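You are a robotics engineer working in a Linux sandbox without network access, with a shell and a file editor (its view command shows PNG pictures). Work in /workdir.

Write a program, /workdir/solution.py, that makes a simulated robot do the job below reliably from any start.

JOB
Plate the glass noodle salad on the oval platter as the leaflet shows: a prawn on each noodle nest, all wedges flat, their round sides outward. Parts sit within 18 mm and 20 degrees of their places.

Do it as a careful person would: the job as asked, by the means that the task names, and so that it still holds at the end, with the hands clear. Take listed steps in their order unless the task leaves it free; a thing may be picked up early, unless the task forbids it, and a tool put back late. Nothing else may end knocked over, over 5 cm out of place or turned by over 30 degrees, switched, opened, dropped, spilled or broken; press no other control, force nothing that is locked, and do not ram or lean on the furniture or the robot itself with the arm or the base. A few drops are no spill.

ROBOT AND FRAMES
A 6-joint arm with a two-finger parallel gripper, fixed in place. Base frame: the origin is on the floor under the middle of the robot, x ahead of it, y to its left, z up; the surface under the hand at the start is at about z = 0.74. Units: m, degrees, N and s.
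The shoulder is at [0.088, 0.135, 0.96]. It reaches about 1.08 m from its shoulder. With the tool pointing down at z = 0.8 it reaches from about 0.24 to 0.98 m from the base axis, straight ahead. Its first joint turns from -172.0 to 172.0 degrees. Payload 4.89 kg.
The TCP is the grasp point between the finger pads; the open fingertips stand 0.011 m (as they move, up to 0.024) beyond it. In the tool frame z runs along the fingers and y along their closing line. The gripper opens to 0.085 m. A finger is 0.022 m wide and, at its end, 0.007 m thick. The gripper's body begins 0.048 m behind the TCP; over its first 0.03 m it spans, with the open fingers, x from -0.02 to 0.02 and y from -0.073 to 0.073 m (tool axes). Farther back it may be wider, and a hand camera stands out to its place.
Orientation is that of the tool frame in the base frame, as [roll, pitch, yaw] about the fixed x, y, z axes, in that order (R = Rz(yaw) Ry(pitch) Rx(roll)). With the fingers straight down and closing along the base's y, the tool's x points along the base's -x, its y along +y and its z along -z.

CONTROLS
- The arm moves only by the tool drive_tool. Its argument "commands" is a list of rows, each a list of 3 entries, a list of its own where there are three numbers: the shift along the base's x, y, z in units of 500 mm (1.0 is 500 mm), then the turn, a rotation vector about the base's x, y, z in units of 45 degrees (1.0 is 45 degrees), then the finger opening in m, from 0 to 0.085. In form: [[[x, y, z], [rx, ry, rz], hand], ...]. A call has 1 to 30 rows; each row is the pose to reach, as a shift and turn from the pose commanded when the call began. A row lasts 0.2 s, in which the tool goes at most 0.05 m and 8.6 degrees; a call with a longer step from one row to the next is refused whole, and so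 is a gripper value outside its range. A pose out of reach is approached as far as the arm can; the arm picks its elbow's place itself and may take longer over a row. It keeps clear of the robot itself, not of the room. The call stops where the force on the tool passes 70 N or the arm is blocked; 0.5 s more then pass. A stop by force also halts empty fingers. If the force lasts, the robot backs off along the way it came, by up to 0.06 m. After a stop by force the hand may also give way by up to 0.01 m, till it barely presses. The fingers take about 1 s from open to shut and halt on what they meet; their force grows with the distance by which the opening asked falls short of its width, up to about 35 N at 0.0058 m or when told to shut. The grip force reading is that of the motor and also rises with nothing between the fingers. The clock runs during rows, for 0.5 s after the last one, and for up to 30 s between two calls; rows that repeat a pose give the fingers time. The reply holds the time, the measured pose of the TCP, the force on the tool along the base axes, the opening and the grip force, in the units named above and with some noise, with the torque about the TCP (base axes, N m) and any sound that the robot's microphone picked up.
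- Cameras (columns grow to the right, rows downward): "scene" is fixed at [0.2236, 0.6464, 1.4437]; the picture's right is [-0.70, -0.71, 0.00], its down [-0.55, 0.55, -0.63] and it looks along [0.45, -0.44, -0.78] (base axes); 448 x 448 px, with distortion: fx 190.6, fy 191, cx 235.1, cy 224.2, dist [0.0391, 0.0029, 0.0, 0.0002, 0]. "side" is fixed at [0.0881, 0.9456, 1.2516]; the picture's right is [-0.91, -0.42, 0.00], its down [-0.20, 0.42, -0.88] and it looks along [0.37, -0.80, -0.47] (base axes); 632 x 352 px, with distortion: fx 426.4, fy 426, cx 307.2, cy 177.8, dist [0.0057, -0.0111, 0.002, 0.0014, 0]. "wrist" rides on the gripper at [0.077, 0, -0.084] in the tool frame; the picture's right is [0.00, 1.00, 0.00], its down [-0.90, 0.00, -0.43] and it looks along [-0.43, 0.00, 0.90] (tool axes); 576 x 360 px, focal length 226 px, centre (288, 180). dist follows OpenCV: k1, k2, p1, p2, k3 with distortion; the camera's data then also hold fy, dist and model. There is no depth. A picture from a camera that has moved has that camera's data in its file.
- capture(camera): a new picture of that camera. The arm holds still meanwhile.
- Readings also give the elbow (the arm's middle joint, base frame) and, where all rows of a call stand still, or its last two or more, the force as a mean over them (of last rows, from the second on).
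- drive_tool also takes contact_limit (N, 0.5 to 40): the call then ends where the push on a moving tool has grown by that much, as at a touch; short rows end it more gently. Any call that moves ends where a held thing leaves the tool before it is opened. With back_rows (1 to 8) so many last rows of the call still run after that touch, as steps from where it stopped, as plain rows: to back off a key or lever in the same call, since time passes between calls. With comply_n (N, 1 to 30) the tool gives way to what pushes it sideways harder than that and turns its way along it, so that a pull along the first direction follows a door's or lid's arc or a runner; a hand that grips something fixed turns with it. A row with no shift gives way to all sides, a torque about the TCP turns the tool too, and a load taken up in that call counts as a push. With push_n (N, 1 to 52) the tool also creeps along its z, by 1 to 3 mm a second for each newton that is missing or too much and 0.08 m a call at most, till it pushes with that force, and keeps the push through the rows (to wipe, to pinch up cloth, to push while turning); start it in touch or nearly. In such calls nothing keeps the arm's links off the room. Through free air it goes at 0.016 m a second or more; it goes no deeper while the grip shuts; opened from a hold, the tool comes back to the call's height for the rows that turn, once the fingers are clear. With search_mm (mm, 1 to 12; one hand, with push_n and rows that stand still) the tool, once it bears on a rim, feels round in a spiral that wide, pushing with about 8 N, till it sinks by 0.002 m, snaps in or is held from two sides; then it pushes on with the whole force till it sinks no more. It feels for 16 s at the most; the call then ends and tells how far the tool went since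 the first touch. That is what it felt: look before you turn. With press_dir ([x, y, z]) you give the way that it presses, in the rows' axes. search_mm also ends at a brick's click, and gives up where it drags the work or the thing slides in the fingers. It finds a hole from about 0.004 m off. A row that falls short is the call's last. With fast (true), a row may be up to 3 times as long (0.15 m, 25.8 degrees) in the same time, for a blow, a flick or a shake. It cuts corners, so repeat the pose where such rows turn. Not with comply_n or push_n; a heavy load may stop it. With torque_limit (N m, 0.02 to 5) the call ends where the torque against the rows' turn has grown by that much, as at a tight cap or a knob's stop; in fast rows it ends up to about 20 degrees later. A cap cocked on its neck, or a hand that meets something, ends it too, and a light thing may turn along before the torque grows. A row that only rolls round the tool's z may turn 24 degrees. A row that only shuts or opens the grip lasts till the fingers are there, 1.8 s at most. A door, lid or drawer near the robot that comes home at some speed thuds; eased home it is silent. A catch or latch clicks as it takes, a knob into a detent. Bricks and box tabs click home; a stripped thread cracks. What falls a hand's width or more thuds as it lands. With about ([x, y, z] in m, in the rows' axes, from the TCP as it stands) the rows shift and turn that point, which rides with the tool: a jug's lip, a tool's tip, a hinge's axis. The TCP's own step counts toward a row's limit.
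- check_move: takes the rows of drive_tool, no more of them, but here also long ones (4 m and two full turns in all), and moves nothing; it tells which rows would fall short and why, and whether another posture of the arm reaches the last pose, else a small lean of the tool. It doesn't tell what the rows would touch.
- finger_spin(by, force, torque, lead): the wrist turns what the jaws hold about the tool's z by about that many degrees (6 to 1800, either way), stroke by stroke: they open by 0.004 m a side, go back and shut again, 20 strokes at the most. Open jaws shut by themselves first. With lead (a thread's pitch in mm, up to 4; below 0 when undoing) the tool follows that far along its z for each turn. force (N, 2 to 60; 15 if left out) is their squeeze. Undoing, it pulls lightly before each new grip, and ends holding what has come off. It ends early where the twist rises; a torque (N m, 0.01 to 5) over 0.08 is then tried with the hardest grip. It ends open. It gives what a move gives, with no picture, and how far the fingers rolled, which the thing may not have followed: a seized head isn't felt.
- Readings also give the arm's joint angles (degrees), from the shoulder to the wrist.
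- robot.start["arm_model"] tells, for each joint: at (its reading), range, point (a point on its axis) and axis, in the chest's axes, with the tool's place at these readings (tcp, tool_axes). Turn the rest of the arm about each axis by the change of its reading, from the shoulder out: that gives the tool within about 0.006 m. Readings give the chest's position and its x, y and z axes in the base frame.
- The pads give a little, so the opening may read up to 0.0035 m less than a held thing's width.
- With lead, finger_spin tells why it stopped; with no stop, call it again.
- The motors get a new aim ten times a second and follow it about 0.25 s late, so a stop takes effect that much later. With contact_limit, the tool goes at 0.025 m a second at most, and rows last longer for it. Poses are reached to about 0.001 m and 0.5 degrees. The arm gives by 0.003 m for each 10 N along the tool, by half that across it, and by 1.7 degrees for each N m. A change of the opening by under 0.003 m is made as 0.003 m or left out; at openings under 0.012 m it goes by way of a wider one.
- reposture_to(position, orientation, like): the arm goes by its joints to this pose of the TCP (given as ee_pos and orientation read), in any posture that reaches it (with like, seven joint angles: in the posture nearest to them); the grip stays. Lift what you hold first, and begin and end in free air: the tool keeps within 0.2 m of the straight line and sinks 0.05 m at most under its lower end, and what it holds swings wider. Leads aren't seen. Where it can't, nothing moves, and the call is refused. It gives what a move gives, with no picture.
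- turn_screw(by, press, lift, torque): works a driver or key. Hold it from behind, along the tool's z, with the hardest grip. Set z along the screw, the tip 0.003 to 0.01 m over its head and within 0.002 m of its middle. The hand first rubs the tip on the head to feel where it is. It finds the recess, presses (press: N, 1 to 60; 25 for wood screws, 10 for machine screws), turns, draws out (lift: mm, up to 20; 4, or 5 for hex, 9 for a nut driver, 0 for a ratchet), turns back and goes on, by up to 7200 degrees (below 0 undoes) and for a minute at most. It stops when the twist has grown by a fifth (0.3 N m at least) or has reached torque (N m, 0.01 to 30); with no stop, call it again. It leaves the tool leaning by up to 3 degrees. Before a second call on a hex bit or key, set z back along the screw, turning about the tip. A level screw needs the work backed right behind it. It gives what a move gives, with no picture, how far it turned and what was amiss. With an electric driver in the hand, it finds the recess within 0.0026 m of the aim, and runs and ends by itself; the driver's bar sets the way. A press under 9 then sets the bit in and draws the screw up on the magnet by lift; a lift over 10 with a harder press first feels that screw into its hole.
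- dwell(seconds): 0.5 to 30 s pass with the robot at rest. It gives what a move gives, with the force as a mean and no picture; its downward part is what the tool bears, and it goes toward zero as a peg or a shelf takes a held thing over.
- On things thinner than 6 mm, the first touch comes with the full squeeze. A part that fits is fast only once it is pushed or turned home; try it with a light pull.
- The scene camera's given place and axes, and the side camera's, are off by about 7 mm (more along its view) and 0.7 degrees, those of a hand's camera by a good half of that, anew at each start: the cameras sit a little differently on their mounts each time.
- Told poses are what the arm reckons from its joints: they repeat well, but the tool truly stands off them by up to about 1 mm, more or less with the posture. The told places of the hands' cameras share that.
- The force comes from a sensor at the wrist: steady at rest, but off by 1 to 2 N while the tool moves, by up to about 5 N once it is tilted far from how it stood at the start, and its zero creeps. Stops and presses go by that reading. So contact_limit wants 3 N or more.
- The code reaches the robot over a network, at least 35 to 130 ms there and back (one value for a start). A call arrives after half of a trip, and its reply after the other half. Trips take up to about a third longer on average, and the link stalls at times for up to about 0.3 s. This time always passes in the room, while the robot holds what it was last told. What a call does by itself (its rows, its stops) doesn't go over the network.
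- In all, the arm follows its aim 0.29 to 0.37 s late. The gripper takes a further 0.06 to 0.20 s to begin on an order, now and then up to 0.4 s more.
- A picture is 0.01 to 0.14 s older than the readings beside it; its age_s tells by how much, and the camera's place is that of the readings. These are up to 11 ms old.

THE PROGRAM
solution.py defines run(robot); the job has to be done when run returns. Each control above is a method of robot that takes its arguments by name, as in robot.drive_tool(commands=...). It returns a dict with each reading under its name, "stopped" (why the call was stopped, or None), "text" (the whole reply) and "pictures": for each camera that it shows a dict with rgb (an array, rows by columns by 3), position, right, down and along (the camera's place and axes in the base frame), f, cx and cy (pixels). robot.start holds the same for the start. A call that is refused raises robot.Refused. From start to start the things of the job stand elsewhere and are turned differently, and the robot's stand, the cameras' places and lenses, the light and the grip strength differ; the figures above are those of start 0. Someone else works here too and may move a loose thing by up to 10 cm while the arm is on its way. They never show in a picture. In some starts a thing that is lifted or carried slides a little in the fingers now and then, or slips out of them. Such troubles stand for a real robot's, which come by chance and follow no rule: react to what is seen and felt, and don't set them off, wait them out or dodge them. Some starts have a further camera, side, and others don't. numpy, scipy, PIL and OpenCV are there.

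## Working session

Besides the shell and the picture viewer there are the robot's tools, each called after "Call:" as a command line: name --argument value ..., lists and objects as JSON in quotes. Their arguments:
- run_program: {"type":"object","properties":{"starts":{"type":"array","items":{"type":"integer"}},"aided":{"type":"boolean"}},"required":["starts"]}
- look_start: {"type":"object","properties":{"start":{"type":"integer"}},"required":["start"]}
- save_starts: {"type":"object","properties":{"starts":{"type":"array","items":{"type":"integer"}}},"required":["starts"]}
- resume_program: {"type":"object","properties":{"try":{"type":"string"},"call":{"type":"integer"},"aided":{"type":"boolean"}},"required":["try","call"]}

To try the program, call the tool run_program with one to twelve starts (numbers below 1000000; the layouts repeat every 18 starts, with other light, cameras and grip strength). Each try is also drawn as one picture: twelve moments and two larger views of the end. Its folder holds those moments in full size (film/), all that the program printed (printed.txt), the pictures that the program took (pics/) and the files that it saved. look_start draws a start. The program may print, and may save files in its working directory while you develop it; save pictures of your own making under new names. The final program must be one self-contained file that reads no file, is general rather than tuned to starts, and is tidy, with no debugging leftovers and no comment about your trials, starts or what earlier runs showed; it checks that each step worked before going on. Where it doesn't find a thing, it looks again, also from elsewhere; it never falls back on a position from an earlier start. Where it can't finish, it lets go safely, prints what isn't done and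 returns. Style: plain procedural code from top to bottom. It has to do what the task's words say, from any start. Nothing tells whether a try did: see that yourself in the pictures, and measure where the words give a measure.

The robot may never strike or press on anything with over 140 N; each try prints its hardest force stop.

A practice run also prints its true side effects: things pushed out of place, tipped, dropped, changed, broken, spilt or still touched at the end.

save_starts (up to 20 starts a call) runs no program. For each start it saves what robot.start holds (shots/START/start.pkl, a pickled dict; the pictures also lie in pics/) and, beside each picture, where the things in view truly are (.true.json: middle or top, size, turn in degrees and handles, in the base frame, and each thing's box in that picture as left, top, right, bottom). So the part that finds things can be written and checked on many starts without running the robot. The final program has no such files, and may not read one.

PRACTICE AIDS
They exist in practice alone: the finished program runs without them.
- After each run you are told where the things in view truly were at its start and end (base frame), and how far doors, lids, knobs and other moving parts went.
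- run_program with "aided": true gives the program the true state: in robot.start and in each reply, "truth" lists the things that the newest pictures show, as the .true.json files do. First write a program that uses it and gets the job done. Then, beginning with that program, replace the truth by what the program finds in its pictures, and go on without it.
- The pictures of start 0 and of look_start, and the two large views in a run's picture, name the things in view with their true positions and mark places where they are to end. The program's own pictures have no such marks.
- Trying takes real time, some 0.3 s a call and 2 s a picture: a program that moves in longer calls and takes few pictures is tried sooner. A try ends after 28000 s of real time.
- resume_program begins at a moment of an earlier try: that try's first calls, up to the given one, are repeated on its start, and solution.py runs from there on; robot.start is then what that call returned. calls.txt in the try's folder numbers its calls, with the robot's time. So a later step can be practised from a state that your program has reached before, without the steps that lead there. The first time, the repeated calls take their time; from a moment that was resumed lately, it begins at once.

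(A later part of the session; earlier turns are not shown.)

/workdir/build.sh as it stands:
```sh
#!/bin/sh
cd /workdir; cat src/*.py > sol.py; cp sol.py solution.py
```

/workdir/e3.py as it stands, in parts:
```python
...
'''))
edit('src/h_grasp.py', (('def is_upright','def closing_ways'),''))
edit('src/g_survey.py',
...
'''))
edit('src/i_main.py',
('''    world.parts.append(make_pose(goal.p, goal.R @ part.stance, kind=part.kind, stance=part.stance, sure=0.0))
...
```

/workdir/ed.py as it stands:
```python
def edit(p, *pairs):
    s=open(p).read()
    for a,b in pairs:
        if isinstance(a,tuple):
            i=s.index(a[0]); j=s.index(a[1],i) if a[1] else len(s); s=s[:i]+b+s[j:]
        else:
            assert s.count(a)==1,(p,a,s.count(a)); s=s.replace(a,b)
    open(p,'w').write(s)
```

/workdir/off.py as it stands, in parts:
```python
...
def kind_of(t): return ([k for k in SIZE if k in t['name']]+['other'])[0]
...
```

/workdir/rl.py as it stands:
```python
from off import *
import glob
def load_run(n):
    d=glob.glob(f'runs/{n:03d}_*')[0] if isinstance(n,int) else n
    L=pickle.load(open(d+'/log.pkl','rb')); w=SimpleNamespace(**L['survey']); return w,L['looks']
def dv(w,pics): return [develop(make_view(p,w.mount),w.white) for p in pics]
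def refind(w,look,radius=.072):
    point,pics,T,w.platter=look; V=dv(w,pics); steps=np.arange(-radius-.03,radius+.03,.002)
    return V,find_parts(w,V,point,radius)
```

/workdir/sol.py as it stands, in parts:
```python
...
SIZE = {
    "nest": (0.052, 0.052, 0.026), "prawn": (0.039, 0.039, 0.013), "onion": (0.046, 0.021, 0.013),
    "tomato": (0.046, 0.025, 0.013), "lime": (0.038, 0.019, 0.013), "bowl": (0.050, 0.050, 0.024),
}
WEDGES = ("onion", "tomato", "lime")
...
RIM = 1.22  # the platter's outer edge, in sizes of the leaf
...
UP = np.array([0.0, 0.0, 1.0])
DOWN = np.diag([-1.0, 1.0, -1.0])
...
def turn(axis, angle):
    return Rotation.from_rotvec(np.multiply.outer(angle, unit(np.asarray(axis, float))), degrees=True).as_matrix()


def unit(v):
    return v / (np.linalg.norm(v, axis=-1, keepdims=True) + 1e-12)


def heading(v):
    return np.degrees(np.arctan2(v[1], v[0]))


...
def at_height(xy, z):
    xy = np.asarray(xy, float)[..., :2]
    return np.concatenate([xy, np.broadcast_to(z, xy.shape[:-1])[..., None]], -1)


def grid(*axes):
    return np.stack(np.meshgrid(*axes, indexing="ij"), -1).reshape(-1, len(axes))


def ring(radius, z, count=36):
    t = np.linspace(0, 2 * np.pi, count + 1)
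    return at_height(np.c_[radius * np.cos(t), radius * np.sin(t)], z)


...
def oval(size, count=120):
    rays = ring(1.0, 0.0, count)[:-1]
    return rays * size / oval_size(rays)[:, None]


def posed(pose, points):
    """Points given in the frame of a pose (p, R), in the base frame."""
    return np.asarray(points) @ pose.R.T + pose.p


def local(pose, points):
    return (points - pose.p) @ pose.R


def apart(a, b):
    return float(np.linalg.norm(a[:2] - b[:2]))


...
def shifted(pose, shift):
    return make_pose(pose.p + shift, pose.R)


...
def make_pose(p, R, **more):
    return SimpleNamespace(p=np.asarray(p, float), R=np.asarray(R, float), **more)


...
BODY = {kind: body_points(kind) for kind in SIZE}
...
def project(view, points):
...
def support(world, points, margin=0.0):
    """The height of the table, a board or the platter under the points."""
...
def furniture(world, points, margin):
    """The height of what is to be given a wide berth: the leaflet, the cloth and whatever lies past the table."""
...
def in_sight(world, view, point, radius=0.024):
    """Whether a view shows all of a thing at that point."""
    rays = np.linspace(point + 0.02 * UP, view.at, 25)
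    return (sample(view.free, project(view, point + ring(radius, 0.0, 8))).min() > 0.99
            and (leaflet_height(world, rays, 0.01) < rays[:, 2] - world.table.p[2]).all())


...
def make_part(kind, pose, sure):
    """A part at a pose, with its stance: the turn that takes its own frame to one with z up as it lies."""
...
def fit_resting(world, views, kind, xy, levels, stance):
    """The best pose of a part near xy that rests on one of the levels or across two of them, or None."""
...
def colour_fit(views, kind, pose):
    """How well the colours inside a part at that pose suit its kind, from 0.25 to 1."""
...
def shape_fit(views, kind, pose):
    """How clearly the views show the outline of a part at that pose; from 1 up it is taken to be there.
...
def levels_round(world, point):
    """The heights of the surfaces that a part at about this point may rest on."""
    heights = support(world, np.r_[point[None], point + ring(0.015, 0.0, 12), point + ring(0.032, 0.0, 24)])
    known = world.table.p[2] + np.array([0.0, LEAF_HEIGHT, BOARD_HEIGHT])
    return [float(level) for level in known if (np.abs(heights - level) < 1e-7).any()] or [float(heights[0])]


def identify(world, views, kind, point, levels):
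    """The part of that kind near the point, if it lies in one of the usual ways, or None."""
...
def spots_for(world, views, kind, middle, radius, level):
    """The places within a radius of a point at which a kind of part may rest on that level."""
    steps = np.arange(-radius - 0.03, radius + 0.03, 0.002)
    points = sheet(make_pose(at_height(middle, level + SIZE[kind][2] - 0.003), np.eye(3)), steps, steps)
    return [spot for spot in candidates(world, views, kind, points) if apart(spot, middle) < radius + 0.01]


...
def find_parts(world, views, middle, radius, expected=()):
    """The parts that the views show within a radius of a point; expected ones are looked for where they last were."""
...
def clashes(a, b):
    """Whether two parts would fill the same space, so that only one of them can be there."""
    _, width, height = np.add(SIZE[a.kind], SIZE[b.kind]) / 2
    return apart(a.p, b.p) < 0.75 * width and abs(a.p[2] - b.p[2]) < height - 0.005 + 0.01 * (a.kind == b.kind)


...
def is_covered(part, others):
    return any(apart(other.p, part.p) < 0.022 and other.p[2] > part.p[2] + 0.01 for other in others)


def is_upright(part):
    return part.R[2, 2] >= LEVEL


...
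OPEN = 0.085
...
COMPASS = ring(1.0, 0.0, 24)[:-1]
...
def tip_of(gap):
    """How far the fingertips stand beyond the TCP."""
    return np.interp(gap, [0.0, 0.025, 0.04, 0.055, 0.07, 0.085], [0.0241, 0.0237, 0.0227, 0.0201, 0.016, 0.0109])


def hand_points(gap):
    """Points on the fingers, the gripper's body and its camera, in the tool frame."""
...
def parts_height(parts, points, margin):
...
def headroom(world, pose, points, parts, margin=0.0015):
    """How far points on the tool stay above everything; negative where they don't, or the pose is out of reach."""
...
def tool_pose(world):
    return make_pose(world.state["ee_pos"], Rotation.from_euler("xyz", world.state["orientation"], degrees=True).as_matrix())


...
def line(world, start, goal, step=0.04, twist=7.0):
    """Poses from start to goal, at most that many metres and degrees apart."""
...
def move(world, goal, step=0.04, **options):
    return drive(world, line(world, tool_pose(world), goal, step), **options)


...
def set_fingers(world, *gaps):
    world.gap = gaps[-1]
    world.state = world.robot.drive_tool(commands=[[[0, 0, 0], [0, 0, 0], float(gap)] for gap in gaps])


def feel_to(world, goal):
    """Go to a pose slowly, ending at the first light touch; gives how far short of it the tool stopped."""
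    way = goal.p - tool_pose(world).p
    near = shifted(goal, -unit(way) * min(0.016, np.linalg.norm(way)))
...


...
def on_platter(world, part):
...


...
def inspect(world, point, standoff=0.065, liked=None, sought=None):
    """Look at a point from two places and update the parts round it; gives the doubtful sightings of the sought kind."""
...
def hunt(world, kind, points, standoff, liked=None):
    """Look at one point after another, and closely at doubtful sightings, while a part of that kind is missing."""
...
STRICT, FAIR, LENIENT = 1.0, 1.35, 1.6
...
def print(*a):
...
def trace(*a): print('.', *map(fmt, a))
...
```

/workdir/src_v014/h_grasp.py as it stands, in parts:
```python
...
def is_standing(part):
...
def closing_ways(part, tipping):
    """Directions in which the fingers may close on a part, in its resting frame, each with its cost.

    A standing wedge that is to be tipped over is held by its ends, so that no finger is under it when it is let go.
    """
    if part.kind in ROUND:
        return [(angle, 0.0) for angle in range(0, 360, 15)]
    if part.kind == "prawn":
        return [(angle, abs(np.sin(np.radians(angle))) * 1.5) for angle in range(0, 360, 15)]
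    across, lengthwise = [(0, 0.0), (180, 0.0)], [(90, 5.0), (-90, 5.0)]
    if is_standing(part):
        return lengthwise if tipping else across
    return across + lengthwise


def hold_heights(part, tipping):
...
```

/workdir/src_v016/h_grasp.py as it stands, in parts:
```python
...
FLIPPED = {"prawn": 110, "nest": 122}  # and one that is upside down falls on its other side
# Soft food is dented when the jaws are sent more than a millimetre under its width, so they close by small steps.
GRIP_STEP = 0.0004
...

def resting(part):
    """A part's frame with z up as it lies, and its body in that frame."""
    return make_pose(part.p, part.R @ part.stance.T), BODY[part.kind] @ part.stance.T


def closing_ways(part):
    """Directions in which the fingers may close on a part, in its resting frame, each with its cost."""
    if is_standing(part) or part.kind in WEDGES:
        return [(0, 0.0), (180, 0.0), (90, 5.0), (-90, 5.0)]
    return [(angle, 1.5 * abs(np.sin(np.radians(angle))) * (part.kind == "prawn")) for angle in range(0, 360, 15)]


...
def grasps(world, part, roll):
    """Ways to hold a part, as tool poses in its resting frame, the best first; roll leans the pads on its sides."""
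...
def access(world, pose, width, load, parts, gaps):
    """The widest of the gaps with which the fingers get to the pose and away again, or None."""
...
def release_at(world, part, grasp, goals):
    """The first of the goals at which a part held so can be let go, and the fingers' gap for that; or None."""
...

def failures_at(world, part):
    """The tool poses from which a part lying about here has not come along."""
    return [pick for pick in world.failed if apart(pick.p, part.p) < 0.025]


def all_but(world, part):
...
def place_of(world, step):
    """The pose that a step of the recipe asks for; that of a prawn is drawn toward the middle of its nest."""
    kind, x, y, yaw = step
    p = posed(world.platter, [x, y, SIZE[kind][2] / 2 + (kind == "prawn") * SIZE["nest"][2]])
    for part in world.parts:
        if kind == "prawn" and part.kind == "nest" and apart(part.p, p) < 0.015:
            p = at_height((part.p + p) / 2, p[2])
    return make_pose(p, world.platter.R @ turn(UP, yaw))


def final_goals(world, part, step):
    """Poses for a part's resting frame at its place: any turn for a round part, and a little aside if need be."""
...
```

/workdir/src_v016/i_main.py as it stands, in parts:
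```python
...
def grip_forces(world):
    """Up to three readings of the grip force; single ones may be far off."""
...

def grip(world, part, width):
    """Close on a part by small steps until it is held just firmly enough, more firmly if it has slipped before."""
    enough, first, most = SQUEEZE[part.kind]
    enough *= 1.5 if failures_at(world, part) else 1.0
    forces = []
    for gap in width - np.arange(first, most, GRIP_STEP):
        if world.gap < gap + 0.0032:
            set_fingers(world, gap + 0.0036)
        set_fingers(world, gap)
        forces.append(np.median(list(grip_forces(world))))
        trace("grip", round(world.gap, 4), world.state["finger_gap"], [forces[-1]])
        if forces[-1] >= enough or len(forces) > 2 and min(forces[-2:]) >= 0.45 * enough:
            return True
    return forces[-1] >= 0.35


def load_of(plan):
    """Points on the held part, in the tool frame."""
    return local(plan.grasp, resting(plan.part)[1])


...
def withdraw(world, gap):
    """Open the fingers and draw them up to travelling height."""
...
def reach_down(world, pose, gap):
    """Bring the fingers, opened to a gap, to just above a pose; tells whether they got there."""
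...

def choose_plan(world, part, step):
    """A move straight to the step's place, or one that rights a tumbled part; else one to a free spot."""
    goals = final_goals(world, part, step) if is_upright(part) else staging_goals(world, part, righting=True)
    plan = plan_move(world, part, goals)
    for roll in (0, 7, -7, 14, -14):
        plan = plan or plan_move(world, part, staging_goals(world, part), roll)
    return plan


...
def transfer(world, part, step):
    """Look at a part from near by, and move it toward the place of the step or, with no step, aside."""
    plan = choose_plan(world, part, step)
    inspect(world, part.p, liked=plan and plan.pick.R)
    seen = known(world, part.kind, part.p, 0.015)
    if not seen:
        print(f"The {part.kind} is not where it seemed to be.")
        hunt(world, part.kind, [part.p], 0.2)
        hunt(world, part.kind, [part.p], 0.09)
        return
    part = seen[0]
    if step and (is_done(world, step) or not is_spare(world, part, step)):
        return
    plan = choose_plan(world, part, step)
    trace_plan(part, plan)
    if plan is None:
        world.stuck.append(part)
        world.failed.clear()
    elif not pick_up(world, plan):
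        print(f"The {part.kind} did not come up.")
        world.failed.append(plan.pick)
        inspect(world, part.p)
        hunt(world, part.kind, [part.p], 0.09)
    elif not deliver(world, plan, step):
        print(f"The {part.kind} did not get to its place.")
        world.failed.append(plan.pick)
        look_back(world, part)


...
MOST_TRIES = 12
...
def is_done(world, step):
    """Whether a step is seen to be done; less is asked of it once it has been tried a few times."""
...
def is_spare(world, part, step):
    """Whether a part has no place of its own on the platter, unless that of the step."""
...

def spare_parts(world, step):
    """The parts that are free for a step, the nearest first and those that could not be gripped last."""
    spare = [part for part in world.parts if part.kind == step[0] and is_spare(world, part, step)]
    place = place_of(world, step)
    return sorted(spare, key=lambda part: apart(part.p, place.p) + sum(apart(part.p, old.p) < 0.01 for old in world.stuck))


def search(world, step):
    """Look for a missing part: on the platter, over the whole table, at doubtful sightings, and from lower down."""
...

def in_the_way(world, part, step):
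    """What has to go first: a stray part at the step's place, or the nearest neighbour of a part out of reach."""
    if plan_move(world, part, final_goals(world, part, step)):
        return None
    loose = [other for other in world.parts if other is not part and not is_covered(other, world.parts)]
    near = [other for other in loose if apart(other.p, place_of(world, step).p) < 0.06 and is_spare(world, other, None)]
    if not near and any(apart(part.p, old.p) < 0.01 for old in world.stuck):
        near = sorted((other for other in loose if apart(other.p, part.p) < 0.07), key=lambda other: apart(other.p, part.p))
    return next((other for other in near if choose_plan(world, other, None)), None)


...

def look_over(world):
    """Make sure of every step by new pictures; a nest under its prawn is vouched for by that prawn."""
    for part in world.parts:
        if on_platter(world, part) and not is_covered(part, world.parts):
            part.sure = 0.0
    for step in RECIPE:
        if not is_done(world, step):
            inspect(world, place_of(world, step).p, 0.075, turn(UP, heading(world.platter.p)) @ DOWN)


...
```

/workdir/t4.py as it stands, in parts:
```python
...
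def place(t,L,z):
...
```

```bash
cd /workdir && export OMP_NUM_THREADS=1 OPENBLAS_NUM_THREADS=1; cat off.py | head -30; cat t14.py; cat > t44.py <<'E'
from rl import *
w,looks=load_run('runs/017_start3'); V=dv(w,w.pictures); p=np.array([.349,.442,.756])
sp=spots_for(w,V,'onion',p,.06,w.table.p[2]+.005); print(sp)
near=[v for v in V if in_sight(w,v,p)]; print([round(float(np.linalg.norm(v.at-p)),3) for v in near])
near=sorted(near,key=lambda v:np.linalg.norm(v.at-p))[:3]
pose=make_pose(p,turn(UP,-55))
print([ (round(shape_fit([v],'onion',pose),2),round(colour_fit([v],'onion',pose),2)) for v in near], levels_round(w,p))
q=identify(w,V,'onion',p,levels_round(w,p)); print(q and (q.p,q.sure))
import PIL.Image as I
ims=[]
for v in near:
    c=project(v,p[None])[0].astype(int); im=np.pad(v.picture['rgb'],((40,40),(40,40),(0,0)))[c[1]:c[1]+80,c[0]:c[0]+80]; ims.append(cv2.resize(im,None,fx=4,fy=4))
I.fromarray(np.hstack(ims)).save('pics/a.png')
w,looks=load_run('runs/017_start7'); point,pics,T,w.platter=looks[4]; V=dv(w,pics)
for tilt in (0,180):
    f=fit_resting(w,V,'nest',point,levels_round(w,point),turn([1,0,0],tilt)); print(f and (f.p,shape_fit(V,'nest',f),colour_fit(V,'nest',f)))
print(spots_for(w,V,'nest',point,.07,w.table.p[2]+.005),[ (q.kind,q.p,q.sure) for q in find_parts(w,V,point,.072)])
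E
python t44.py
```

```text
import pickle,numpy as np,cv2,time,sys
import sol
from sol import *
from builtins import print
from tools_mont import mont
CAL=pickle.load(open('data/cal.pkl','rb'))
def kind_of(t): return ([k for k in SIZE if k in t['name']]+['other'])[0]
def load(s):
    D=pickle.load(open(f'data/d{s}.pkl','rb')); T=D['truth']; c=CAL[s]
    plat=make_pose([c[0],c[1],.746],turn(UP,np.degrees(c[2])))
    V=[make_view(r['pictures']['wrist'],c[3:9]) for r in D['survey']]
    px=project(V[1],posed(plat,oval(1.09)+[0,0,.005])); w=sample(V[1].picture['rgb'],px)
    white=np.median(log_colour(w[(w.min(1)>60)&(px[:,1]<200)]),0)
    for v in V: develop(v,white)
    C=[(t,[develop(make_view(r['pictures']['wrist'],c[3:9]),white) for r in ps]) for t,ps in D['close']]
    return D,plat,V,C,white
def crop(v,P,draw=None,size=.08,n=200):
    uv=project(v,P); d=(P-v.at)@v.axes[2]; w=size*226/d; k=n/w
    M=np.array([[k,0,n/2-k*uv[0]],[0,k,n/2-k*uv[1]]])
    im=cv2.warpAffine(v.picture['rgb'],M,(n,n),flags=cv2.INTER_CUBIC)[...,::-1].copy()
    if draw is not None:
        px,nn=outline_in(v,draw[0],draw[1].p[None],draw[1].R[None])
        for q,m in zip(px[0],nn[0]):
            if np.abs(m).sum()>0: cv2.circle(im,tuple(np.round(M@np.r_[q,1]).astype(int)),1,(255,255,0),-1)
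    return im
def seen(v,P):
    return sample(v.free,project(v,P+ring(.022,0,8))).min()>.5 and (P-v.at)@v.axes[2]>.05
from t11 import *
import os
def prep(s):
    f=f'data/plan{s}.pkl'
    if os.path.exists(f):
        w=pickle.load(open(f,'rb')); w.staged=[]; return w
    D,w,C=world_of(s); w.state={k:v for k,v in D['start'].items() if k!='pictures'}; w.shoulder=np.array([.06,0,.96]); w.failed=[]; w.gap=OPEN
    if w.platter.R[:,1]@w.table.R[:,0]<0: w.platter.R=turn(UP,180)@w.platter.R
    F=find_parts(w,w.views,w.table.p,.7)
    for t in D['truth'][1:]:
        k=kind_of(t); q=make_pose(t['centre'],turn(UP,t['yaw']))
        if t['tilt']>3: q=min((settled(w,k,q,m) for m in (0,-.003,.003)),key=lambda q:abs(tilt_of(q.R)-t['tilt']))
        w.parts.append(make_pose(q.p,q.R,kind=k,stance=np.eye(3),tilt=t['tilt'],sure=2))
    for k in('lime','bowl'):
        f=[f for f in F if f.kind==k and not any(clashes(f,o) for o in w.parts)]
        if f: f[0].tilt=round(tilt_of(f[0].R)); w.parts.append(f[0])
    w.views=None; pickle.dump(w,open(f,'wb') if isinstance(f,str) else open(f'data/plan{s}.pkl','wb')); return w
if __name__=='__main__':
  for s in map(int,sys.argv[1:]):
    w=prep(s); out=[] if len(w.parts)==17 else [f'only {len(w.parts)}'];t0=time.time()
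    for step in RECIPE:
        c=sorted([p for p in w.parts if p.kind==step[0] and not on_platter(w,p)],key=lambda p:apart(p.p,place_of(w,step).p))
        if not c: continue
        p=c[0]; tag=''
        pl=plan_move(w,p,final_goals(w,p,step))
        if pl is None: pl=choose_plan(w,p,step); tag='STAGE'
        if pl is None: out.append(f'NONE {p.kind} {p.p.round(3)} t{p.tilt}')
        else:
            pts=np.r_[hand_points(pl.grasp.width),load_of(pl)]
            r=route(w,aloft(w,pl.pick,pts),aloft(w,tool_at(pl.goal,pl.grasp),pts),pts,[q for q in w.parts if q is not p])
            vp=next(viewpoints(w,p.p,.065,pl.pick.R),None)
            if pl.cost>5.5 or tag or r is None or len(r)>2 or vp is None: out.append(f'{tag}{p.kind}{p.p[:2].round(3)} t{p.tilt} c{pl.cost:.1f} w{pl.grasp.width:.3f} lean{tilt_of(pl.pick.R):.0f} snug{int(pl.snug)} r{r and len(r)} {"NOVIEW" if vp is None else ""}')
        q=place_of(w,step); p.p,p.R,p.stance=q.p,q.R,np.eye(3)
    print(s,round(time.time()-t0),' | '.join(out),flush=True)
[array([0.343 , 0.45  , 0.7546]), array([0.341 , 0.416 , 0.7546]), array([0.303 , 0.456 , 0.7546]), array([0.299 , 0.418 , 0.7546]), array([0.367 , 0.484 , 0.7546])]
[0.406, 0.577]
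[(np.float64(1.49), 1.0), (np.float64(0.23), 1.0)] [0.7396, 0.7496]
None
(array([0.57430034, 0.18484712, 0.759     ]), np.float64(1.5693007157274073), 1.0)
None
[array([0.57319942, 0.18382405, 0.768     ])] [('nest', array([0.57366932, 0.18472409, 0.759     ]), np.float64(1.2346330875982532))]
```

```bash
cd /workdir && cat src/b_shapes.py src/d_room.py
```

```text
# ---------------------------------------------------------------- shapes of the parts

NEST_PROFILE = [(0.024, -0.013), (0.026, -0.002), (0.0245, 0.005), (0.0205, 0.013)]  # radius and height


def curve(points, thickness=0.0, faces=(0.0, 0.0), weight=1.0):
    """Rows of an outline model: point, tangent, two adjoining face normals (None: outward), tube radius and weight."""
    middle, tangent = (points[1:] + points[:-1]) / 2, unit(np.diff(points, axis=0))
    normals = [np.broadcast_to(np.cross(tangent, UP) if face is None else face, middle.shape) for face in faces]
    return np.c_[middle, tangent, *normals, np.broadcast_to(thickness, len(middle)), np.full(len(middle), weight)]


def wedge_rim(kind, z, inset=0.0):
    length, width, _ = SIZE[kind]
    t = np.linspace(0, np.pi, 27)
    arc = np.c_[(length / 2 - inset) * np.cos(t), (width - inset) * np.sin(t) - width / 2]
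    return at_height(np.r_[arc, np.linspace(arc[-1], arc[0], 21)[1:]], z)


def prawn_spine():
    """Centre line of a prawn from head to tail, and its half thickness there."""
    knots = np.array([(9.5, 8.5, 6.6), (-0.8, 13.6, 6.9), (-10.8, 9.5, 6.4), (-14.8, -0.8, 5.8),
                      (-10.5, -10.8, 4.6), (0.0, -15.7, 3.6), (7.0, -14.2, 3.2), (12.7, -10.2, 3.9)]) / 1000
    along = np.r_[0, np.cumsum(np.linalg.norm(np.diff(knots[:, :2], axis=0), axis=1))]
    smooth = CubicSpline(along, knots)(np.linspace(0, along[-1], 31))
    return at_height(smooth, 0.0), smooth[:, 2]


def outline_model(kind, tumbled):
    """The edges by which a part is recognised; while it lies flat, those on its underside count for little."""
    length, width, height = SIZE[kind]
    top = height / 2
    if kind == "nest" and tumbled:
        radii, levels = np.array(NEST_PROFILE).T
        axis = np.linspace(-top * UP, top * UP, 9)
        side = np.interp((axis[1:, 2] + axis[:-1, 2]) / 2, levels, radii)
        return np.concatenate([curve(ring(radii[0], -top), faces=(-UP, None)), curve(ring(radii[-1], top), faces=(UP, None)),
                               curve(ring(0.022, -top), faces=(-UP, -UP)), curve(ring(0.012, top), faces=(UP, UP)),
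                               curve(ring(length / 2, 0.0), faces=(None, None), weight=0.5),
                               curve(axis, side), curve(axis[::-1], side[::-1])])
    if kind == "nest":
        strands = [curve(ring(r, z, 24)) for r, z in ((0.008, top), (0.012, top), (0.016, top - 0.001))]
        return np.concatenate(strands + [curve(ring(0.015, 0.0), 0.0105, weight=2.0)])
    if kind == "bowl":
        rim = [curve(ring(radius, top - 0.0007)) for radius in (0.0221, 0.0255)]
        return np.concatenate(rim + [curve(ring(0.0233, 0.003), weight=0.5)])
    if kind == "prawn":
        spine, thickness = prawn_spine()
        ends = [((0.0155, 0.0045), (0.009, 0.0029)), ((0.009, 0.0029), (0.0035, 0.005)), ((0.0098, -0.0072), (0.0156, -0.0132))]
        return np.concatenate([curve(spine, thickness[1:]), curve(spine[::-2], thickness[-2::-2])]
                              + [curve(at_height(np.linspace(*end, 4), 0.0), weight=2.0) for end in ends])
    inset = 0.0008 if kind == "lime" else 0.0
    minor = 1.0 if tumbled else 0.15
    edges = [curve(wedge_rim(kind, top, inset), faces=(UP, None)), curve(wedge_rim(kind, -top), faces=(-UP, None), weight=minor)]
    for side in (-1, 1):
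        axis = np.linspace([0, -width / 2, side * top], [0, -width / 2, -side * top], 9)
        edges.append(curve(axis + [side * length / 2, 0, 0], faces=([0, -1, 0], [side, 0, 0]), weight=minor if tumbled else 0.1))
        if tumbled:
            edges.append(curve(axis, length / 2, faces=2 * [[-side, 0.12, 0]]))
    return np.concatenate(edges)


def inner_points(kind):
    """Points at which a part shows its own colour."""
    top = SIZE[kind][2] / 2
    if kind == "prawn":
        spine, thickness = prawn_spine()
        return np.concatenate([(spine + side * thickness[:, None] * unit(spine))[:-4] for side in (-0.6, 0, 0.6)])
    if kind in ROUND:
        return np.r_[ring(0.007, top - 0.004, 12), ring(0.014, top - 0.004, 20)]
    return np.r_[wedge_rim(kind, top)[::2] * [0.7, 0.7, 0.8], wedge_rim(kind, top)[::4] * [0.35, 0.35, 0.8]]


def body_points(kind):
    """Points that span a part's body."""
    length, _, height = SIZE[kind]
    top = height / 2
    if kind == "prawn":
        spine, thickness = prawn_spine()
        ways = [unit(spine), UP, -UP]
        return np.concatenate([spine + thickness[:, None] * way for way in ways])
    if kind == "nest":
        return np.concatenate([ring(radius, z) for radius, z in NEST_PROFILE])
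    if kind == "bowl":
        return np.r_[ring(length / 2, top), ring(length / 2 - 0.002, -top)]
    return np.r_[wedge_rim(kind, top), wedge_rim(kind, -top)]


def sole_points(kind):
    """Points on which a part rests when it lies flat, seen from above."""
    rim = prawn_spine()[0] * 1.1 if kind == "prawn" else ring(0.021, 0.0) if kind in ROUND else wedge_rim(kind, 0.0)
    return np.r_[rim, rim / 2]


BODY = {kind: body_points(kind) for kind in SIZE}
OUTLINE = {(kind, tumbled): outline_model(kind, tumbled) for kind in SIZE for tumbled in (False, True)}
INNER = {kind: inner_points(kind) for kind in SIZE}
SOLE = {kind: sole_points(kind) for kind in SIZE}


def outline_of(kind, R):
    return OUTLINE[kind, R[2, 2] < LEVEL]


# ---------------------------------------------------------------- the platter and the room

def best_match(evidence, wanted, unwanted, places, yaws):
    """The place and yaw at which there is most evidence at the wanted points and least at the unwanted ones."""
    best = make_pose(places[0], np.eye(3), score=-np.inf)
    for R in turn(UP, yaws):
        plus, minus = (evidence(places[:, None] + points @ R.T).mean(1) for points in (wanted, unwanted))
        which = np.argmax(plus - minus)
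        if plus[which] - minus[which] > best.score:
            best = make_pose(places[which], R, score=float(plus[which] - minus[which]))
    return best


def spot_platter(views, middle, span, step):
    """The platter's rough pose, by its green leaf in a rim that is not green; None if no view shows it."""
    greens = []
    for view in views:
        colour = log_colour(view.picture["rgb"])
        greens.append(within(colour[..., 1], -9, -0.16, 0.1) * within(colour[..., 2], 0.3, 9, 0.15))

    def green(points):
        return np.max([sample(mask, project(view, points)) for view, mask in zip(views, greens)], axis=0)

    steps = np.arange(-span, span, step)
    found = best_match(green, np.r_[oval(0.92, 32), oval(0.6, 12)], oval(1.12, 32),
                       middle + at_height(grid(steps, steps), 0.0), np.arange(0, 180, step * 600))
    return found if found.score > 0.3 else None


def leaf_edge(view, platter, reach):
    """Where a view shows the leaf's edge: points of the platter, and the pixels and normals found for them."""
    edge = oval(1.0)
    pixels = project(view, posed(platter, edge))
    step = unit(np.roll(pixels, -1, 0) - np.roll(pixels, 1, 0))
    normals = step[:, ::-1] * [-1, 1]
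    offsets = np.arange(-reach - 2, reach + 2.1, 0.5)
    strips = sample(view.picture["rgb"].astype(np.float32), pixels[:, None] + offsets[:, None] * normals[:, None])
    rise = strips[:, 4:, 2] - strips[:, :-4, 2]
    rows, peak = np.arange(len(edge)), np.clip(rise.argmax(1), 2, rise.shape[1] - 3)
    around = np.maximum(rise[rows[:, None], peak[:, None] + np.arange(-2, 3)] - rise[rows, peak][:, None] / 2, 0)
    shift = offsets[peak + 2] + 0.5 * around @ np.arange(-2, 3) / (around.sum(1) + 1e-6)
    inner, outer = strips[:, 0], strips[:, -1]
    good = ((rise[rows, peak] > 0.3 * outer[:, 2]) & (outer[:, 2] > 1.5 * inner[:, 2]) & (strips.min((1, 2)) > 2)
            & (inner[:, 1] > 1.15 * inner[:, 0]) & (inner[:, 1] > 1.3 * inner[:, 2]))
    return edge[good], (pixels + shift[:, None] * normals)[good], normals[good]


def fit_leaf(pictures, platter, mount, calibrate):
    """Fit the platter's pose, and to calibrate also the hand camera's mount, to the leaf's edge.

    Gives the pose, the mount and the number of edge points that agree with them.
    """
    def unpack(x):
        pose = make_pose(platter.p + [x[0], x[1], 0.0], turn(UP, x[2]) @ platter.R)
        return pose, mount + x[3:] if calibrate else mount

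    def misfit(x, edges):
        pose, offset = unpack(x)
        gaps = [((project(make_view(picture, offset), posed(pose, edge)) - pixels) * normals).sum(1)
                for picture, (edge, pixels, normals) in zip(pictures, edges)]
        return np.concatenate(gaps + [x[:3] * [1, 1, 0.01]] + 10 * [offset / np.repeat([0.03, 0.05], 3)])

    x = np.zeros(9 if calibrate else 3)
    for reach in (12, 6, 3):
        pose, offset = unpack(x)
        edges = [leaf_edge(make_view(picture, offset), pose, reach) for picture in pictures]
        fit = least_squares(misfit, x, args=(edges,), loss="cauchy", f_scale=reach / 6, x_scale="jac")
        x = fit.x
    return *unpack(x), int((np.abs(fit.fun[:-63]) < 1.5).sum())


def rim_white(views, platter):
    """The colour of the platter's white rim, by which the other colours are judged."""
    points = posed(platter, oval(1.09) + 0.005 * UP)
    rgb = np.concatenate([sample(view.picture["rgb"], project(view, points)) for view in views])
    rgb = rgb[rgb.min(1) > 60]
    unclipped = rgb[rgb.max(1) < 250]
    return np.median(log_colour(unclipped if len(unclipped) > 30 else rgb), axis=0)


def woodiness(colour):
    hue, strength = hue_of(colour)
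    return within(hue, 45, 80, 8) * within(strength, 0.26, 0.7, 0.08) * within(colour[..., 0], -1.4, 9, 0.2)


def map_table(world):
    """The table's frame (x away from the robot, from the platter) and its near, far, right and left ends."""
    steps = np.arange(-0.9, 0.9, 0.004)
    middle = at_height(world.platter.p, world.platter.p[2] - LEAF_HEIGHT)
    points = sheet(make_pose(middle, np.eye(3)), steps, steps)
    colour, distance = mosaic(world.views, points, colour_at)
    wood = morph((woodiness(colour) > 0.5) & (distance < 0.85), cv2.MORPH_OPEN, 7) > 0
    labels, _ = ndimage.label(ndimage.binary_dilation(wood, iterations=10))
    wood &= labels == np.argmax(np.bincount(labels[wood]))
    border = (wood & ~ndimage.binary_erosion(wood) & ndimage.binary_erosion(distance < 0.85, iterations=3))

    def straightness(yaw):
        spots = (points[border] - middle) @ turn(UP, yaw)
        return sum((np.histogram(spots[:, axis], np.arange(-1.3, 1.3, 0.006))[0] ** 2).sum() for axis in (0, 1))

    world.table = make_pose(middle, turn(UP, max(heading(middle) + np.arange(-45, 45, 0.5), key=straightness)))
    spots = local(world.table, points[wood])
    world.near, world.far = np.percentile(spots[:, 0], [0.2, 99.8])
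    world.right, world.left = np.percentile(spots[:, 1], [0.1, 99.9])


def map_leaflet(world):
    """The pose of the leaflet's foot (x to its back), found as a long pale edge on the wood behind the platter."""
    def wood(points):
        return mosaic(world.views, points, lambda view, pixels: woodiness(colour_at(view, pixels)))[0][..., 0]

    xs, ys = np.arange(-0.1, 0.7, 0.004), np.arange(-0.7, 0.7, 0.004)
    points = sheet(world.table, xs, ys)
    raster = np.where(oval_size(local(world.platter, points)) < RIM + 0.05, 1, wood(points)).astype(np.float32)

    def paper(spots):
        return 1 - sample(raster, (local(world.table, spots)[..., 1::-1] - [ys[0], xs[0]]) / 0.004)

    half, height = LEAFLET[0] / 2, LEAFLET[1]
    inside = at_height(grid([0.005, 0.015, 0.04], np.linspace(-half + 0.01, half - 0.01, 15)), 0.0)
    outside = at_height(np.r_[grid([-0.005, -0.015], np.linspace(-half, half, 15)),
                              grid([0.0, 0.01, 0.02], [-half - 0.025, -half - 0.01, half + 0.01, half + 0.025])], 0.0)
    places = posed(world.table, at_height(grid(np.arange(0.1, 0.45, 0.005), np.arange(-0.3, 0.3, 0.008)), 0.0))
    foot = best_match(paper, inside, outside, places, heading(world.table.R[:, 0]) + np.arange(-30, 31, 2.0))
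    slope = height * turn([0, 1, 0], LEAFLET_LEAN) @ UP
    corners = np.array([[0, half, 0] + slope / 2, [0, half, 0], [0, -half, 0], [0, -half, 0] + slope / 2])
    model = np.concatenate([curve(np.linspace(a, b, 20)) for a, b in zip(corners, corners[1:])])
    views = [view for view in world.views if sample(view.free, project(view, posed(foot, inside))).mean() > 0.5]
    world.leaflet = refine(views or world.views, model, foot, [0.005, 0.005, 0, 0, 0, 1.5]) if foot.score > 0.4 else None


def fit_board(world, points):
    """A board's pose and half sizes, from points that lie on it."""
    middle, size, yaw = cv2.minAreaRect(np.float32(points[:, :2] * 1000))
    pose = make_pose(at_height(np.array(middle) / 1000, points[0, 2]), turn(UP, yaw))
    half = np.array(size) / 2000
    views = sorted(world.views, key=lambda view: np.linalg.norm(view.at - pose.p))[:6]
    line = np.linspace(-0.9, 0.9, 25)

    def side_scores(axis, sign, reaches, R):
        points = np.zeros((len(line), 3))
        points[:, 1 - axis] = line * half[1 - axis]
        places = pose.p + np.outer(sign * reaches, R[:, axis])
        return outline_score(views, curve(points), places, np.tile(R, (len(places), 1, 1)))

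    steps = np.arange(-0.010, 0.0101, 0.0005)
    fits = []
    for R in turn(UP, np.arange(-3, 3.1, 0.3)) @ pose.R:
        scores = np.array([[side_scores(axis, sign, half[axis] + steps, R) for sign in (-1, 1)] for axis in (0, 1)])
        fits.append((scores.max(-1).sum(), R, half[:, None] + steps[scores.argmax(-1)]))
    _, R, reaches = max(fits, key=lambda fit: fit[0])
    return make_pose(pose.p + R[:, :2] @ (reaches[:, 1] - reaches[:, 0]) / 2, R, half=reaches.mean(1))


def map_boards_and_cloth(world):
    """The boards are large grey patches on the table, the cloth is a patch of blue checks."""
    xs, ys = np.arange(world.near, world.far, 0.002), np.arange(world.right + 0.02, world.left, 0.002)
    points = sheet(world.table, xs, ys) + BOARD_HEIGHT * UP
    colour, distance = mosaic(world.views, points, colour_at)
    off_platter = oval_size(local(world.platter, points)) > RIM + 0.05
    blue = morph((colour[..., 2] < -0.22) & off_platter, cv2.MORPH_OPEN, 3)
    cloth = morph(morph(blue, cv2.MORPH_CLOSE, 25), cv2.MORPH_OPEN, 11)
    world.cloth = make_pose(points[0, 0], world.table.R, mask=morph(cloth, cv2.MORPH_DILATE, 9))
    grey = (colour[..., 1:].sum(-1) < 0.2) & (colour[..., 0] > -1.4) & (distance < 0.85) & off_platter
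    grey &= (world.cloth.mask == 0) & (leaflet_height(world, points, 0.03) == 0)
    labels, count = ndimage.label(morph(ndimage.binary_fill_holes(grey), cv2.MORPH_OPEN, 17))
    world.boards = []
    for label in range(1, count + 1):
        patch = points[labels == label]
        if len(patch) * 0.002 ** 2 > 0.025 and local(world.table, patch.mean(0))[0] < 0.2:
            world.boards.append(fit_board(world, patch))


def leaflet_height(world, points, margin):
    """How high the leaflet and its stand rise over the table under the points."""
    if world.leaflet is None:
        return np.zeros(points.shape[:-1])
    spots = local(world.leaflet, points)
    lean = np.radians(LEAFLET_LEAN)
    depth = LEAFLET[1] * np.sin(lean)
    under = (np.abs(spots[..., 1]) < LEAFLET[0] / 2 + margin) & (spots[..., 0] < 2 * depth + margin)
    return under * np.clip((spots[..., 0] + margin) / np.tan(lean), 0, LEAFLET[1] * np.cos(lean) + margin)


def support(world, points, margin=0.0):
    """The height of the table, a board or the platter under the points."""
    height = np.zeros(points.shape[:-1])
    for board in world.boards:
        height[(np.abs(local(board, points)[..., :2]) < board.half + margin).all(-1)] = BOARD_HEIGHT
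    size = oval_size(local(world.platter, points))
    dish = np.interp(size, [1.03, RIM - 0.05], [LEAF_HEIGHT, RIM_HEIGHT])
    return world.table.p[2] + np.where(size < RIM + 0.01 + margin / LEAF[1], dish, height)


def furniture(world, points, margin):
    """The height of what is to be given a wide berth: the leaflet, the cloth and whatever lies past the table."""
    spots = local(world.table, points)
    outside = (spots[..., 0] > world.far) | (spots[..., 1] < world.right + margin) | (spots[..., 1] > world.left)
    height = np.maximum(leaflet_height(world, points, margin), 2.0 * outside)
    if world.cloth is not None:
        cells = local(world.cloth, points)[..., 1::-1] / 0.002
        height = np.maximum(height, 0.04 * (sample(world.cloth.mask, cells) > 0.5))
    return np.where(height > 0, world.table.p[2] + height, 0.0)


def in_sight(world, view, point, radius=0.024):
    """Whether a view shows all of a thing at that point."""
    rays = np.linspace(point + 0.02 * UP, view.at, 25)
    return (sample(view.free, project(view, point + ring(radius, 0.0, 8))).min() > 0.99
            and (leaflet_height(world, rays, 0.01) < rays[:, 2] - world.table.p[2]).all())
```

```bash
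cd /workdir && export OMP_NUM_THREADS=1 OPENBLAS_NUM_THREADS=1; cp -r src src_v017; python - <<'E'
from ed import edit
edit('src/h_grasp.py',
 (('# Soft food is dented','def resting'),'''# Soft food is dented when the jaws are sent much more than a millimetre under its width, so they close by small steps.
GRIP_STEP = 0.0004
# By kind: the grip force that is enough, and how far under the part's width the jaws are sent at first and at most.
SQUEEZE = {"nest": (0.8, 0.0008, 0.006), "prawn": (0.8, 0.0, 0.006), "bowl": (10.0, 0.003, 0.006)}
SQUEEZE.update(dict.fromkeys(WEDGES, (0.8, 0.0004, 0.004)))


'''),
 ('''    if is_standing(part) or part.kind in WEDGES:
        return [(0, 0.0), (180, 0.0), (90, 5.0), (-90, 5.0)]
''','''    if is_standing(part):
        return [(0, 0.0), (180, 0.0), (90, 5.0), (-90, 5.0)]
    if part.kind in WEDGES:
        return [(0, 0.0), (180, 0.0)]
'''),
 ('''def failures_at(world, part):''','''def plan_shove(world, part):
    """The first and last pose of the shut fingers that shove a part which can't be gripped to more room, or None."""
    body, others, hand = posed(part, BODY[part.kind]), all_but(world, part), hand_points(0.0)
    halo = at_height(part.p, body[:, 2].min()) + np.r_[ring(0.02, 0.0), ring(0.028, 0.0), ring(0.036, 0.0)]

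    def sunk(points):
        floor = np.max([support(world, points), furniture(world, points, 0.03), parts_height(others, points, 0.0)], 0)
        return np.mean(points[:, 2] < floor - 0.002)

    shifts = [way * length for way in COMPASS for length in (0.012, 0.024, 0.036)]
    for shift in sorted(shifts, key=lambda shift: sunk(halo + shift) + 3 * np.linalg.norm(shift)):
        if sunk(body + shift) > 0 or any(sunk(body + share * shift) > sunk(body) for share in (0.33, 0.67)):
            continue
        way = unit(shift)
        for height, yaw in grid([0.003, 0.006, 0.009], [90, -90, 0, 180]):
            R = turn(UP, heading(way) + yaw) @ DOWN
            berth = ((part.p - body) @ way).max() + (0.0075 if yaw % 180 else 0.011) + 0.003
            first = make_pose(at_height(part.p - berth * way, body[:, 2].min() + height + tip_of(0.0)), R)
            last = shifted(first, shift + 0.003 * way)
            if (access(world, first, 0.0, hand, world.parts, [0.0]) is not None
                    and all(headroom(world, pose, hand, others) > 0.0004 for pose in line(world, first, last, 0.005))):
                return first, last
    return None


def failures_at(world, part):'''))
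edit('src/i_main.py',
 (('def grip(world, part, width):','def load_of'),'''def grip(world, part, width):
    """Close on a part by small steps until it is held just firmly enough; tells whether it is held.

    A lighter touch will do when it is felt twice, or on a wedge that is squeezed by a millimetre already.
    """
    enough, first, most = SQUEEZE[part.kind]
    force = 0.0
    for squeeze in np.arange(first, most, GRIP_STEP):
        if world.gap < width - squeeze + 0.0032:
            set_fingers(world, width - squeeze + 0.0036)
        set_fingers(world, width - squeeze)
        touch_will_do = force >= 0.55 * enough or part.kind in WEDGES and squeeze > 0.001
        force = np.median(list(grip_forces(world)))
        trace("grip", round(world.gap, 4), world.state["finger_gap"], [force])
        if force >= (0.55 * enough if touch_will_do else enough):
            return True
    return force >= 0.35


'''),
 ('''def choose_plan(world, part, step):''','''def shove(world, part):
    """Shove a part to where there is more room with the shut fingers; tells whether there was a way to."""
    stroke = plan_shove(world, part)
    trace("shove", *(stroke and [pose.p for pose in stroke] or ["none"]))
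    if stroke is None:
        return False
    first, last = stroke
    if reach_down(world, first, 0.0) and feel_to(world, first) < 0.003:
        feel_to(world, last)
        move(world, shifted(tool_pose(world), 0.003 * unit(first.p - last.p)))
    withdraw(world, 0.0)
    inspect(world, part.p + (last.p - first.p) / 2)
    hunt(world, part.kind, [part.p], 0.09)
    return True


def choose_plan(world, part, step):'''),
 ('''        world.stuck.append(part)
        world.failed.clear()
''','''        world.failed.clear()
        if not shove(world, part):
            world.stuck.append(part)
'''),
 ('''    return sorted(spare, key=lambda part: apart(part.p, place.p) + sum(apart(part.p, old.p) < 0.01 for old in world.stuck))
''','''    return sorted(spare, key=lambda part: apart(part.p, place.p) + was_stuck(world, part))
'''),
 ('''def spare_parts(world, step):''','''def was_stuck(world, part):
    return any(apart(part.p, old.p) < 0.01 for old in world.stuck)


def spare_parts(world, step):'''),
 (('def in_the_way','def look_over'),'''def is_blocked(world, part, step):
    """Whether the step's place lacks room for the part or for the fingers round it."""
    goals = final_goals(world, part, step)
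    return is_upright(part) and not any(release_at(world, part, grasp, goals) for grasp in grasps(world, part, 0)[:40])


def neighbours(world, point, part):
    """The other parts round a point that nothing lies on: the near ones first, and strays before plated ones."""
    near = [other for other in world.parts
            if other is not part and apart(other.p, point) < 0.065 and not is_covered(other, world.parts)]
    return sorted(near, key=lambda other: apart(other.p, point) - 0.04 * is_spare(world, other, None))


def next_to_move(world, part, step):
    """The part itself or what has to go first: a part that blocks its place, or a neighbour of one that is stuck."""
    if is_blocked(world, part, step):
        part = next(iter(neighbours(world, place_of(world, step).p, part)), part)
    if was_stuck(world, part) and not (choose_plan(world, part, None) or plan_shove(world, part)):
        part = next((other for other in neighbours(world, part.p, part) if choose_plan(world, other, None)), part)
    return part


def attempt(world, step):
    """One try at a step of the recipe."""
    world.tries[step] += 1
    trace("step", step, world.tries[step], world.state["time"])
    if any(is_blocked(world, part, step) for part in spare_parts(world, step)[:1]):
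        inspect(world, place_of(world, step).p)
    if not spare_parts(world, step):
        search(world, step)
    spare = spare_parts(world, step)
    if not spare:
        world.tries[step] += MOST_TRIES // 2
    elif not is_done(world, step):
        part = next_to_move(world, spare[0], step)
        transfer(world, part, step if part is spare[0] else None)


'''))
edit('src/h_grasp.py',
 ('''            p = at_height((part.p + p) / 2, p[2])
''','''            p = at_height((part.p + p) / 2, max(p[2], part.p[2] + (SIZE["nest"][2] + SIZE["prawn"][2]) / 2))
'''))
E
./build.sh; (python t14.py 0 1 2 3 4 5 6 7 8 > o1.txt &  python t14.py 9 10 11 12 13 14 15 16 17 > o2.txt; wait); cat o1.txt o2.txt
```

```text
0 2 only 16 | prawn[ 0.323 -0.123] t21 c8.8 w0.038 lean5 snug0 r2  | STAGEonion[0.317 0.492] t0 c8.9 w0.021 lean14 snug1 r2 
1 1 only 16
2 1 
3 1 
4 1 
5 1 
6 1 
7 1 only 16 | tomato[0.373 0.442] t24 c6.8 w0.025 lean0 snug1 r2  | lime[ 0.868 -0.182] t0 c5.9 w0.019 lean24 snug0 r2 
8 1 only 16
9 2 STAGEtomato[0.305 0.637] t0 c8.8 w0.025 lean14 snug1 r2 
10 1 onion[0.106 0.992] t0 c5.6 w0.021 lean24 snug0 r2  | tomato[0.017 0.957] t0 c7.0 w0.025 lean35 snug0 r2 
11 2 onion[0.41  0.928] t0 c9.2 w0.021 lean35 snug0 r3 
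12 3 STAGEonion[-0.001  0.518] t0 c5.6 w0.021 lean14 snug0 r2  | STAGEtomato[0.366 0.841] t0 c4.9 w0.025 lean14 snug0 r2 
13 1 prawn[ 0.265 -0.008] t0 c6.5 w0.040 lean24 snug0 r2 
14 1 
15 1 
16 1 only 16
17 2 STAGEonion[0.179 0.856] t21 c3.5 w0.021 lean17 snug0 r2  | STAGElime[0.738 0.193] t90 c9.7 w0.038 lean0 snug0 r2 
```

```bash
cd /workdir && export OMP_NUM_THREADS=1 OPENBLAS_NUM_THREADS=1; cat src_v017/*.py > sol.py; python t14.py 0 9 12 17; ./build.sh; for d in runs/012_start{36,54,72,90} runs/011_start{18,27,30}; do echo $d; grep -E "^. plan|did not|no plan" $d/trace.txt | grep -B1 -E "STAGE|did not|width 0.046" | cut -c1-140| head -8; done
```

```text
0 3 only 16 | prawn[ 0.323 -0.123] t21 c8.8 w0.038 lean5 snug0 r2  | STAGEonion[0.317 0.492] t0 c11.1 w0.046 lean12 snug0 r2 
9 3 tomato[0.305 0.637] t0 c14.1 w0.046 lean12 snug0 r2 
12 3 onion[-0.001  0.518] t0 c18.5 w0.046 lean12 snug0 r2  | STAGEtomato[0.366 0.841] t0 c4.9 w0.025 lean14 snug0 r2 
17 3 STAGEonion[0.179 0.856] t21 c3.5 w0.021 lean17 snug0 r2  | STAGElime[0.738 0.193] t90 c9.7 w0.038 lean0 snug0 r2 
runs/012_start36
. plan onion cost 10.4 width 0.0460 entry 0.0590 snug False lean 0 rel [0.0, -0.0094, 0.0259] goal [0.578, 0.0568, 0.7526] 
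. plan onion cost 1.4 width 0.0210 entry 0.0340 snug False lean 0 rel [0.0005, -0.0001, 0.0198] goal [0.3925, 0.3834, 0.7566] STAGE
. plan onion cost 1.3 width 0.0210 entry 0.0340 snug False lean 0 rel [0.0005, -0.0001, 0.0198] goal [0.3925, 0.3834, 0.7566] STAGE
. plan onion cost 1.3 width 0.0210 entry 0.0340 snug False lean 0 rel [0.0005, -0.0001, 0.0198] goal [0.3925, 0.3834, 0.7566] STAGE
. plan onion cost 1.3 width 0.0210 entry 0.0340 snug False lean 0 rel [0.0005, -0.0001, 0.0198] goal [0.3925, 0.3834, 0.7566] STAGE
runs/012_start54
. plan onion cost 6.4 width 0.0210 entry 0.0340 snug True lean 0 rel [0.0005, -0.0001, 0.028] goal [0.579, 0.0578, 0.7527] 
. plan onion cost 2.0 width 0.0210 entry 0.0340 snug False lean 0 rel [0.0005, -0.0001, 0.0198] goal [0.3769, -0.1945, 0.7567] STAGE
. plan onion cost 1.3 width 0.0210 entry 0.0340 snug False lean 0 rel [0.0005, -0.0001, 0.0198] goal [0.3769, -0.1945, 0.7567] STAGE
. plan onion cost 1.3 width 0.0210 entry 0.0340 snug False lean 0 rel [0.0005, -0.0001, 0.0198] goal [0.3769, -0.1945, 0.7567] STAGE
. plan onion cost 1.3 width 0.0210 entry 0.0340 snug False lean 0 rel [0.0005, -0.0001, 0.0198] goal [0.3769, -0.1945, 0.7567] STAGE
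runs/012_start72
runs/012_start90
. plan onion cost 10.4 width 0.0460 entry 0.0590 snug False lean 0 rel [0.0, -0.0094, 0.0259] goal [0.579, 0.0586, 0.7528] 
runs/011_start18
runs/011_start27
runs/011_start30
```

```bash
cd /workdir && export OMP_NUM_THREADS=1 OPENBLAS_NUM_THREADS=1; python - <<'E'
from ed import edit
edit('src/h_grasp.py',
 ('''    if is_standing(part):
        return [(0, 0.0), (180, 0.0), (90, 5.0), (-90, 5.0)]
    if part.kind in WEDGES:
        return [(0, 0.0), (180, 0.0)]
''','''    if part.kind == "tomato" and is_upright(part):
        return [(0, 0.0), (180, 0.0)]
    if is_standing(part) or part.kind in WEDGES:
        return [(0, 0.0), (180, 0.0), (90, 5.0), (-90, 5.0)]
'''))
E
./build.sh; cat > t45.py <<'E'
# shove plans: world from truth at a logged look
from rl import *
import PIL.Image as I
def world_at(d,k):
    w,looks=load_run(d); w.platter=looks[k][3]; P={}
    for point,pics,T,_ in looks[:k+1]:
        for t in T or []:
            if kind_of(t)!='other':
                q=make_part(kind_of(t),make_pose(t['centre'],turn(UP,t['yaw'])),2.)
                P={key:o for key,o in P.items() if not clashes(o,q)}; P[id(q)]=q
    w.parts=[q for q in P.values() if on_platter(w,q)]; w.failed=[]; w.staged=[]; w.stuck=[]; w.gap=OPEN; w.slack=STRICT
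    return w
def draw(w,extra,n=700,s=2000):
    im=np.full((n,n,3),255,np.uint8); f=lambda P:np.round((local(w.platter,P)[:,:2]*[s,-s])+n/2).astype(np.int32)
    for z in(1,RIM): cv2.polylines(im,[f(posed(w.platter,oval(z)))],True,(0,150,0))
    for q in w.parts: cv2.polylines(im,[cv2.convexHull(f(posed(q,BODY[q.kind])))],True,(0,0,0))
    for P,c in extra: cv2.polylines(im,[cv2.convexHull(f(P))],True,c)
    return im[120:-120]
if __name__=='__main__':
    ims=[]
    for d,k,p in (('runs/017_start3',80,[.543,.082]),):
        w=world_at(d,k); part=min(w.parts,key=lambda q:apart(q.p,np.array(p)))
        for part in [part]+neighbours(w,part.p,part)[:1]:
            t=time.time(); pl=choose_plan(w,part,None); t1=time.time(); s=plan_shove(w,part); print(part.kind,pl and pl.cost,round(t1-t,1),s and (s[1].p-s[0].p),round(time.time()-t1,1))
            ex=[]
            if s:
                tips=hand_points(0.)[:70]; ex=[(posed(s[0],tips),(255,0,0)),(posed(s[1],tips),(0,0,255)),(posed(part,BODY[part.kind])+(s[1].p-s[0].p),(0,160,255))]
            ims.append(draw(w,ex))
    I.fromarray(np.hstack(ims)).save('pics/a.png')
E
python t45.py
```

```text
tomato None 0.5 None 0.1
onion None 0.9 [-0.0106066  0.0106066  0.       ] 0.2
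```

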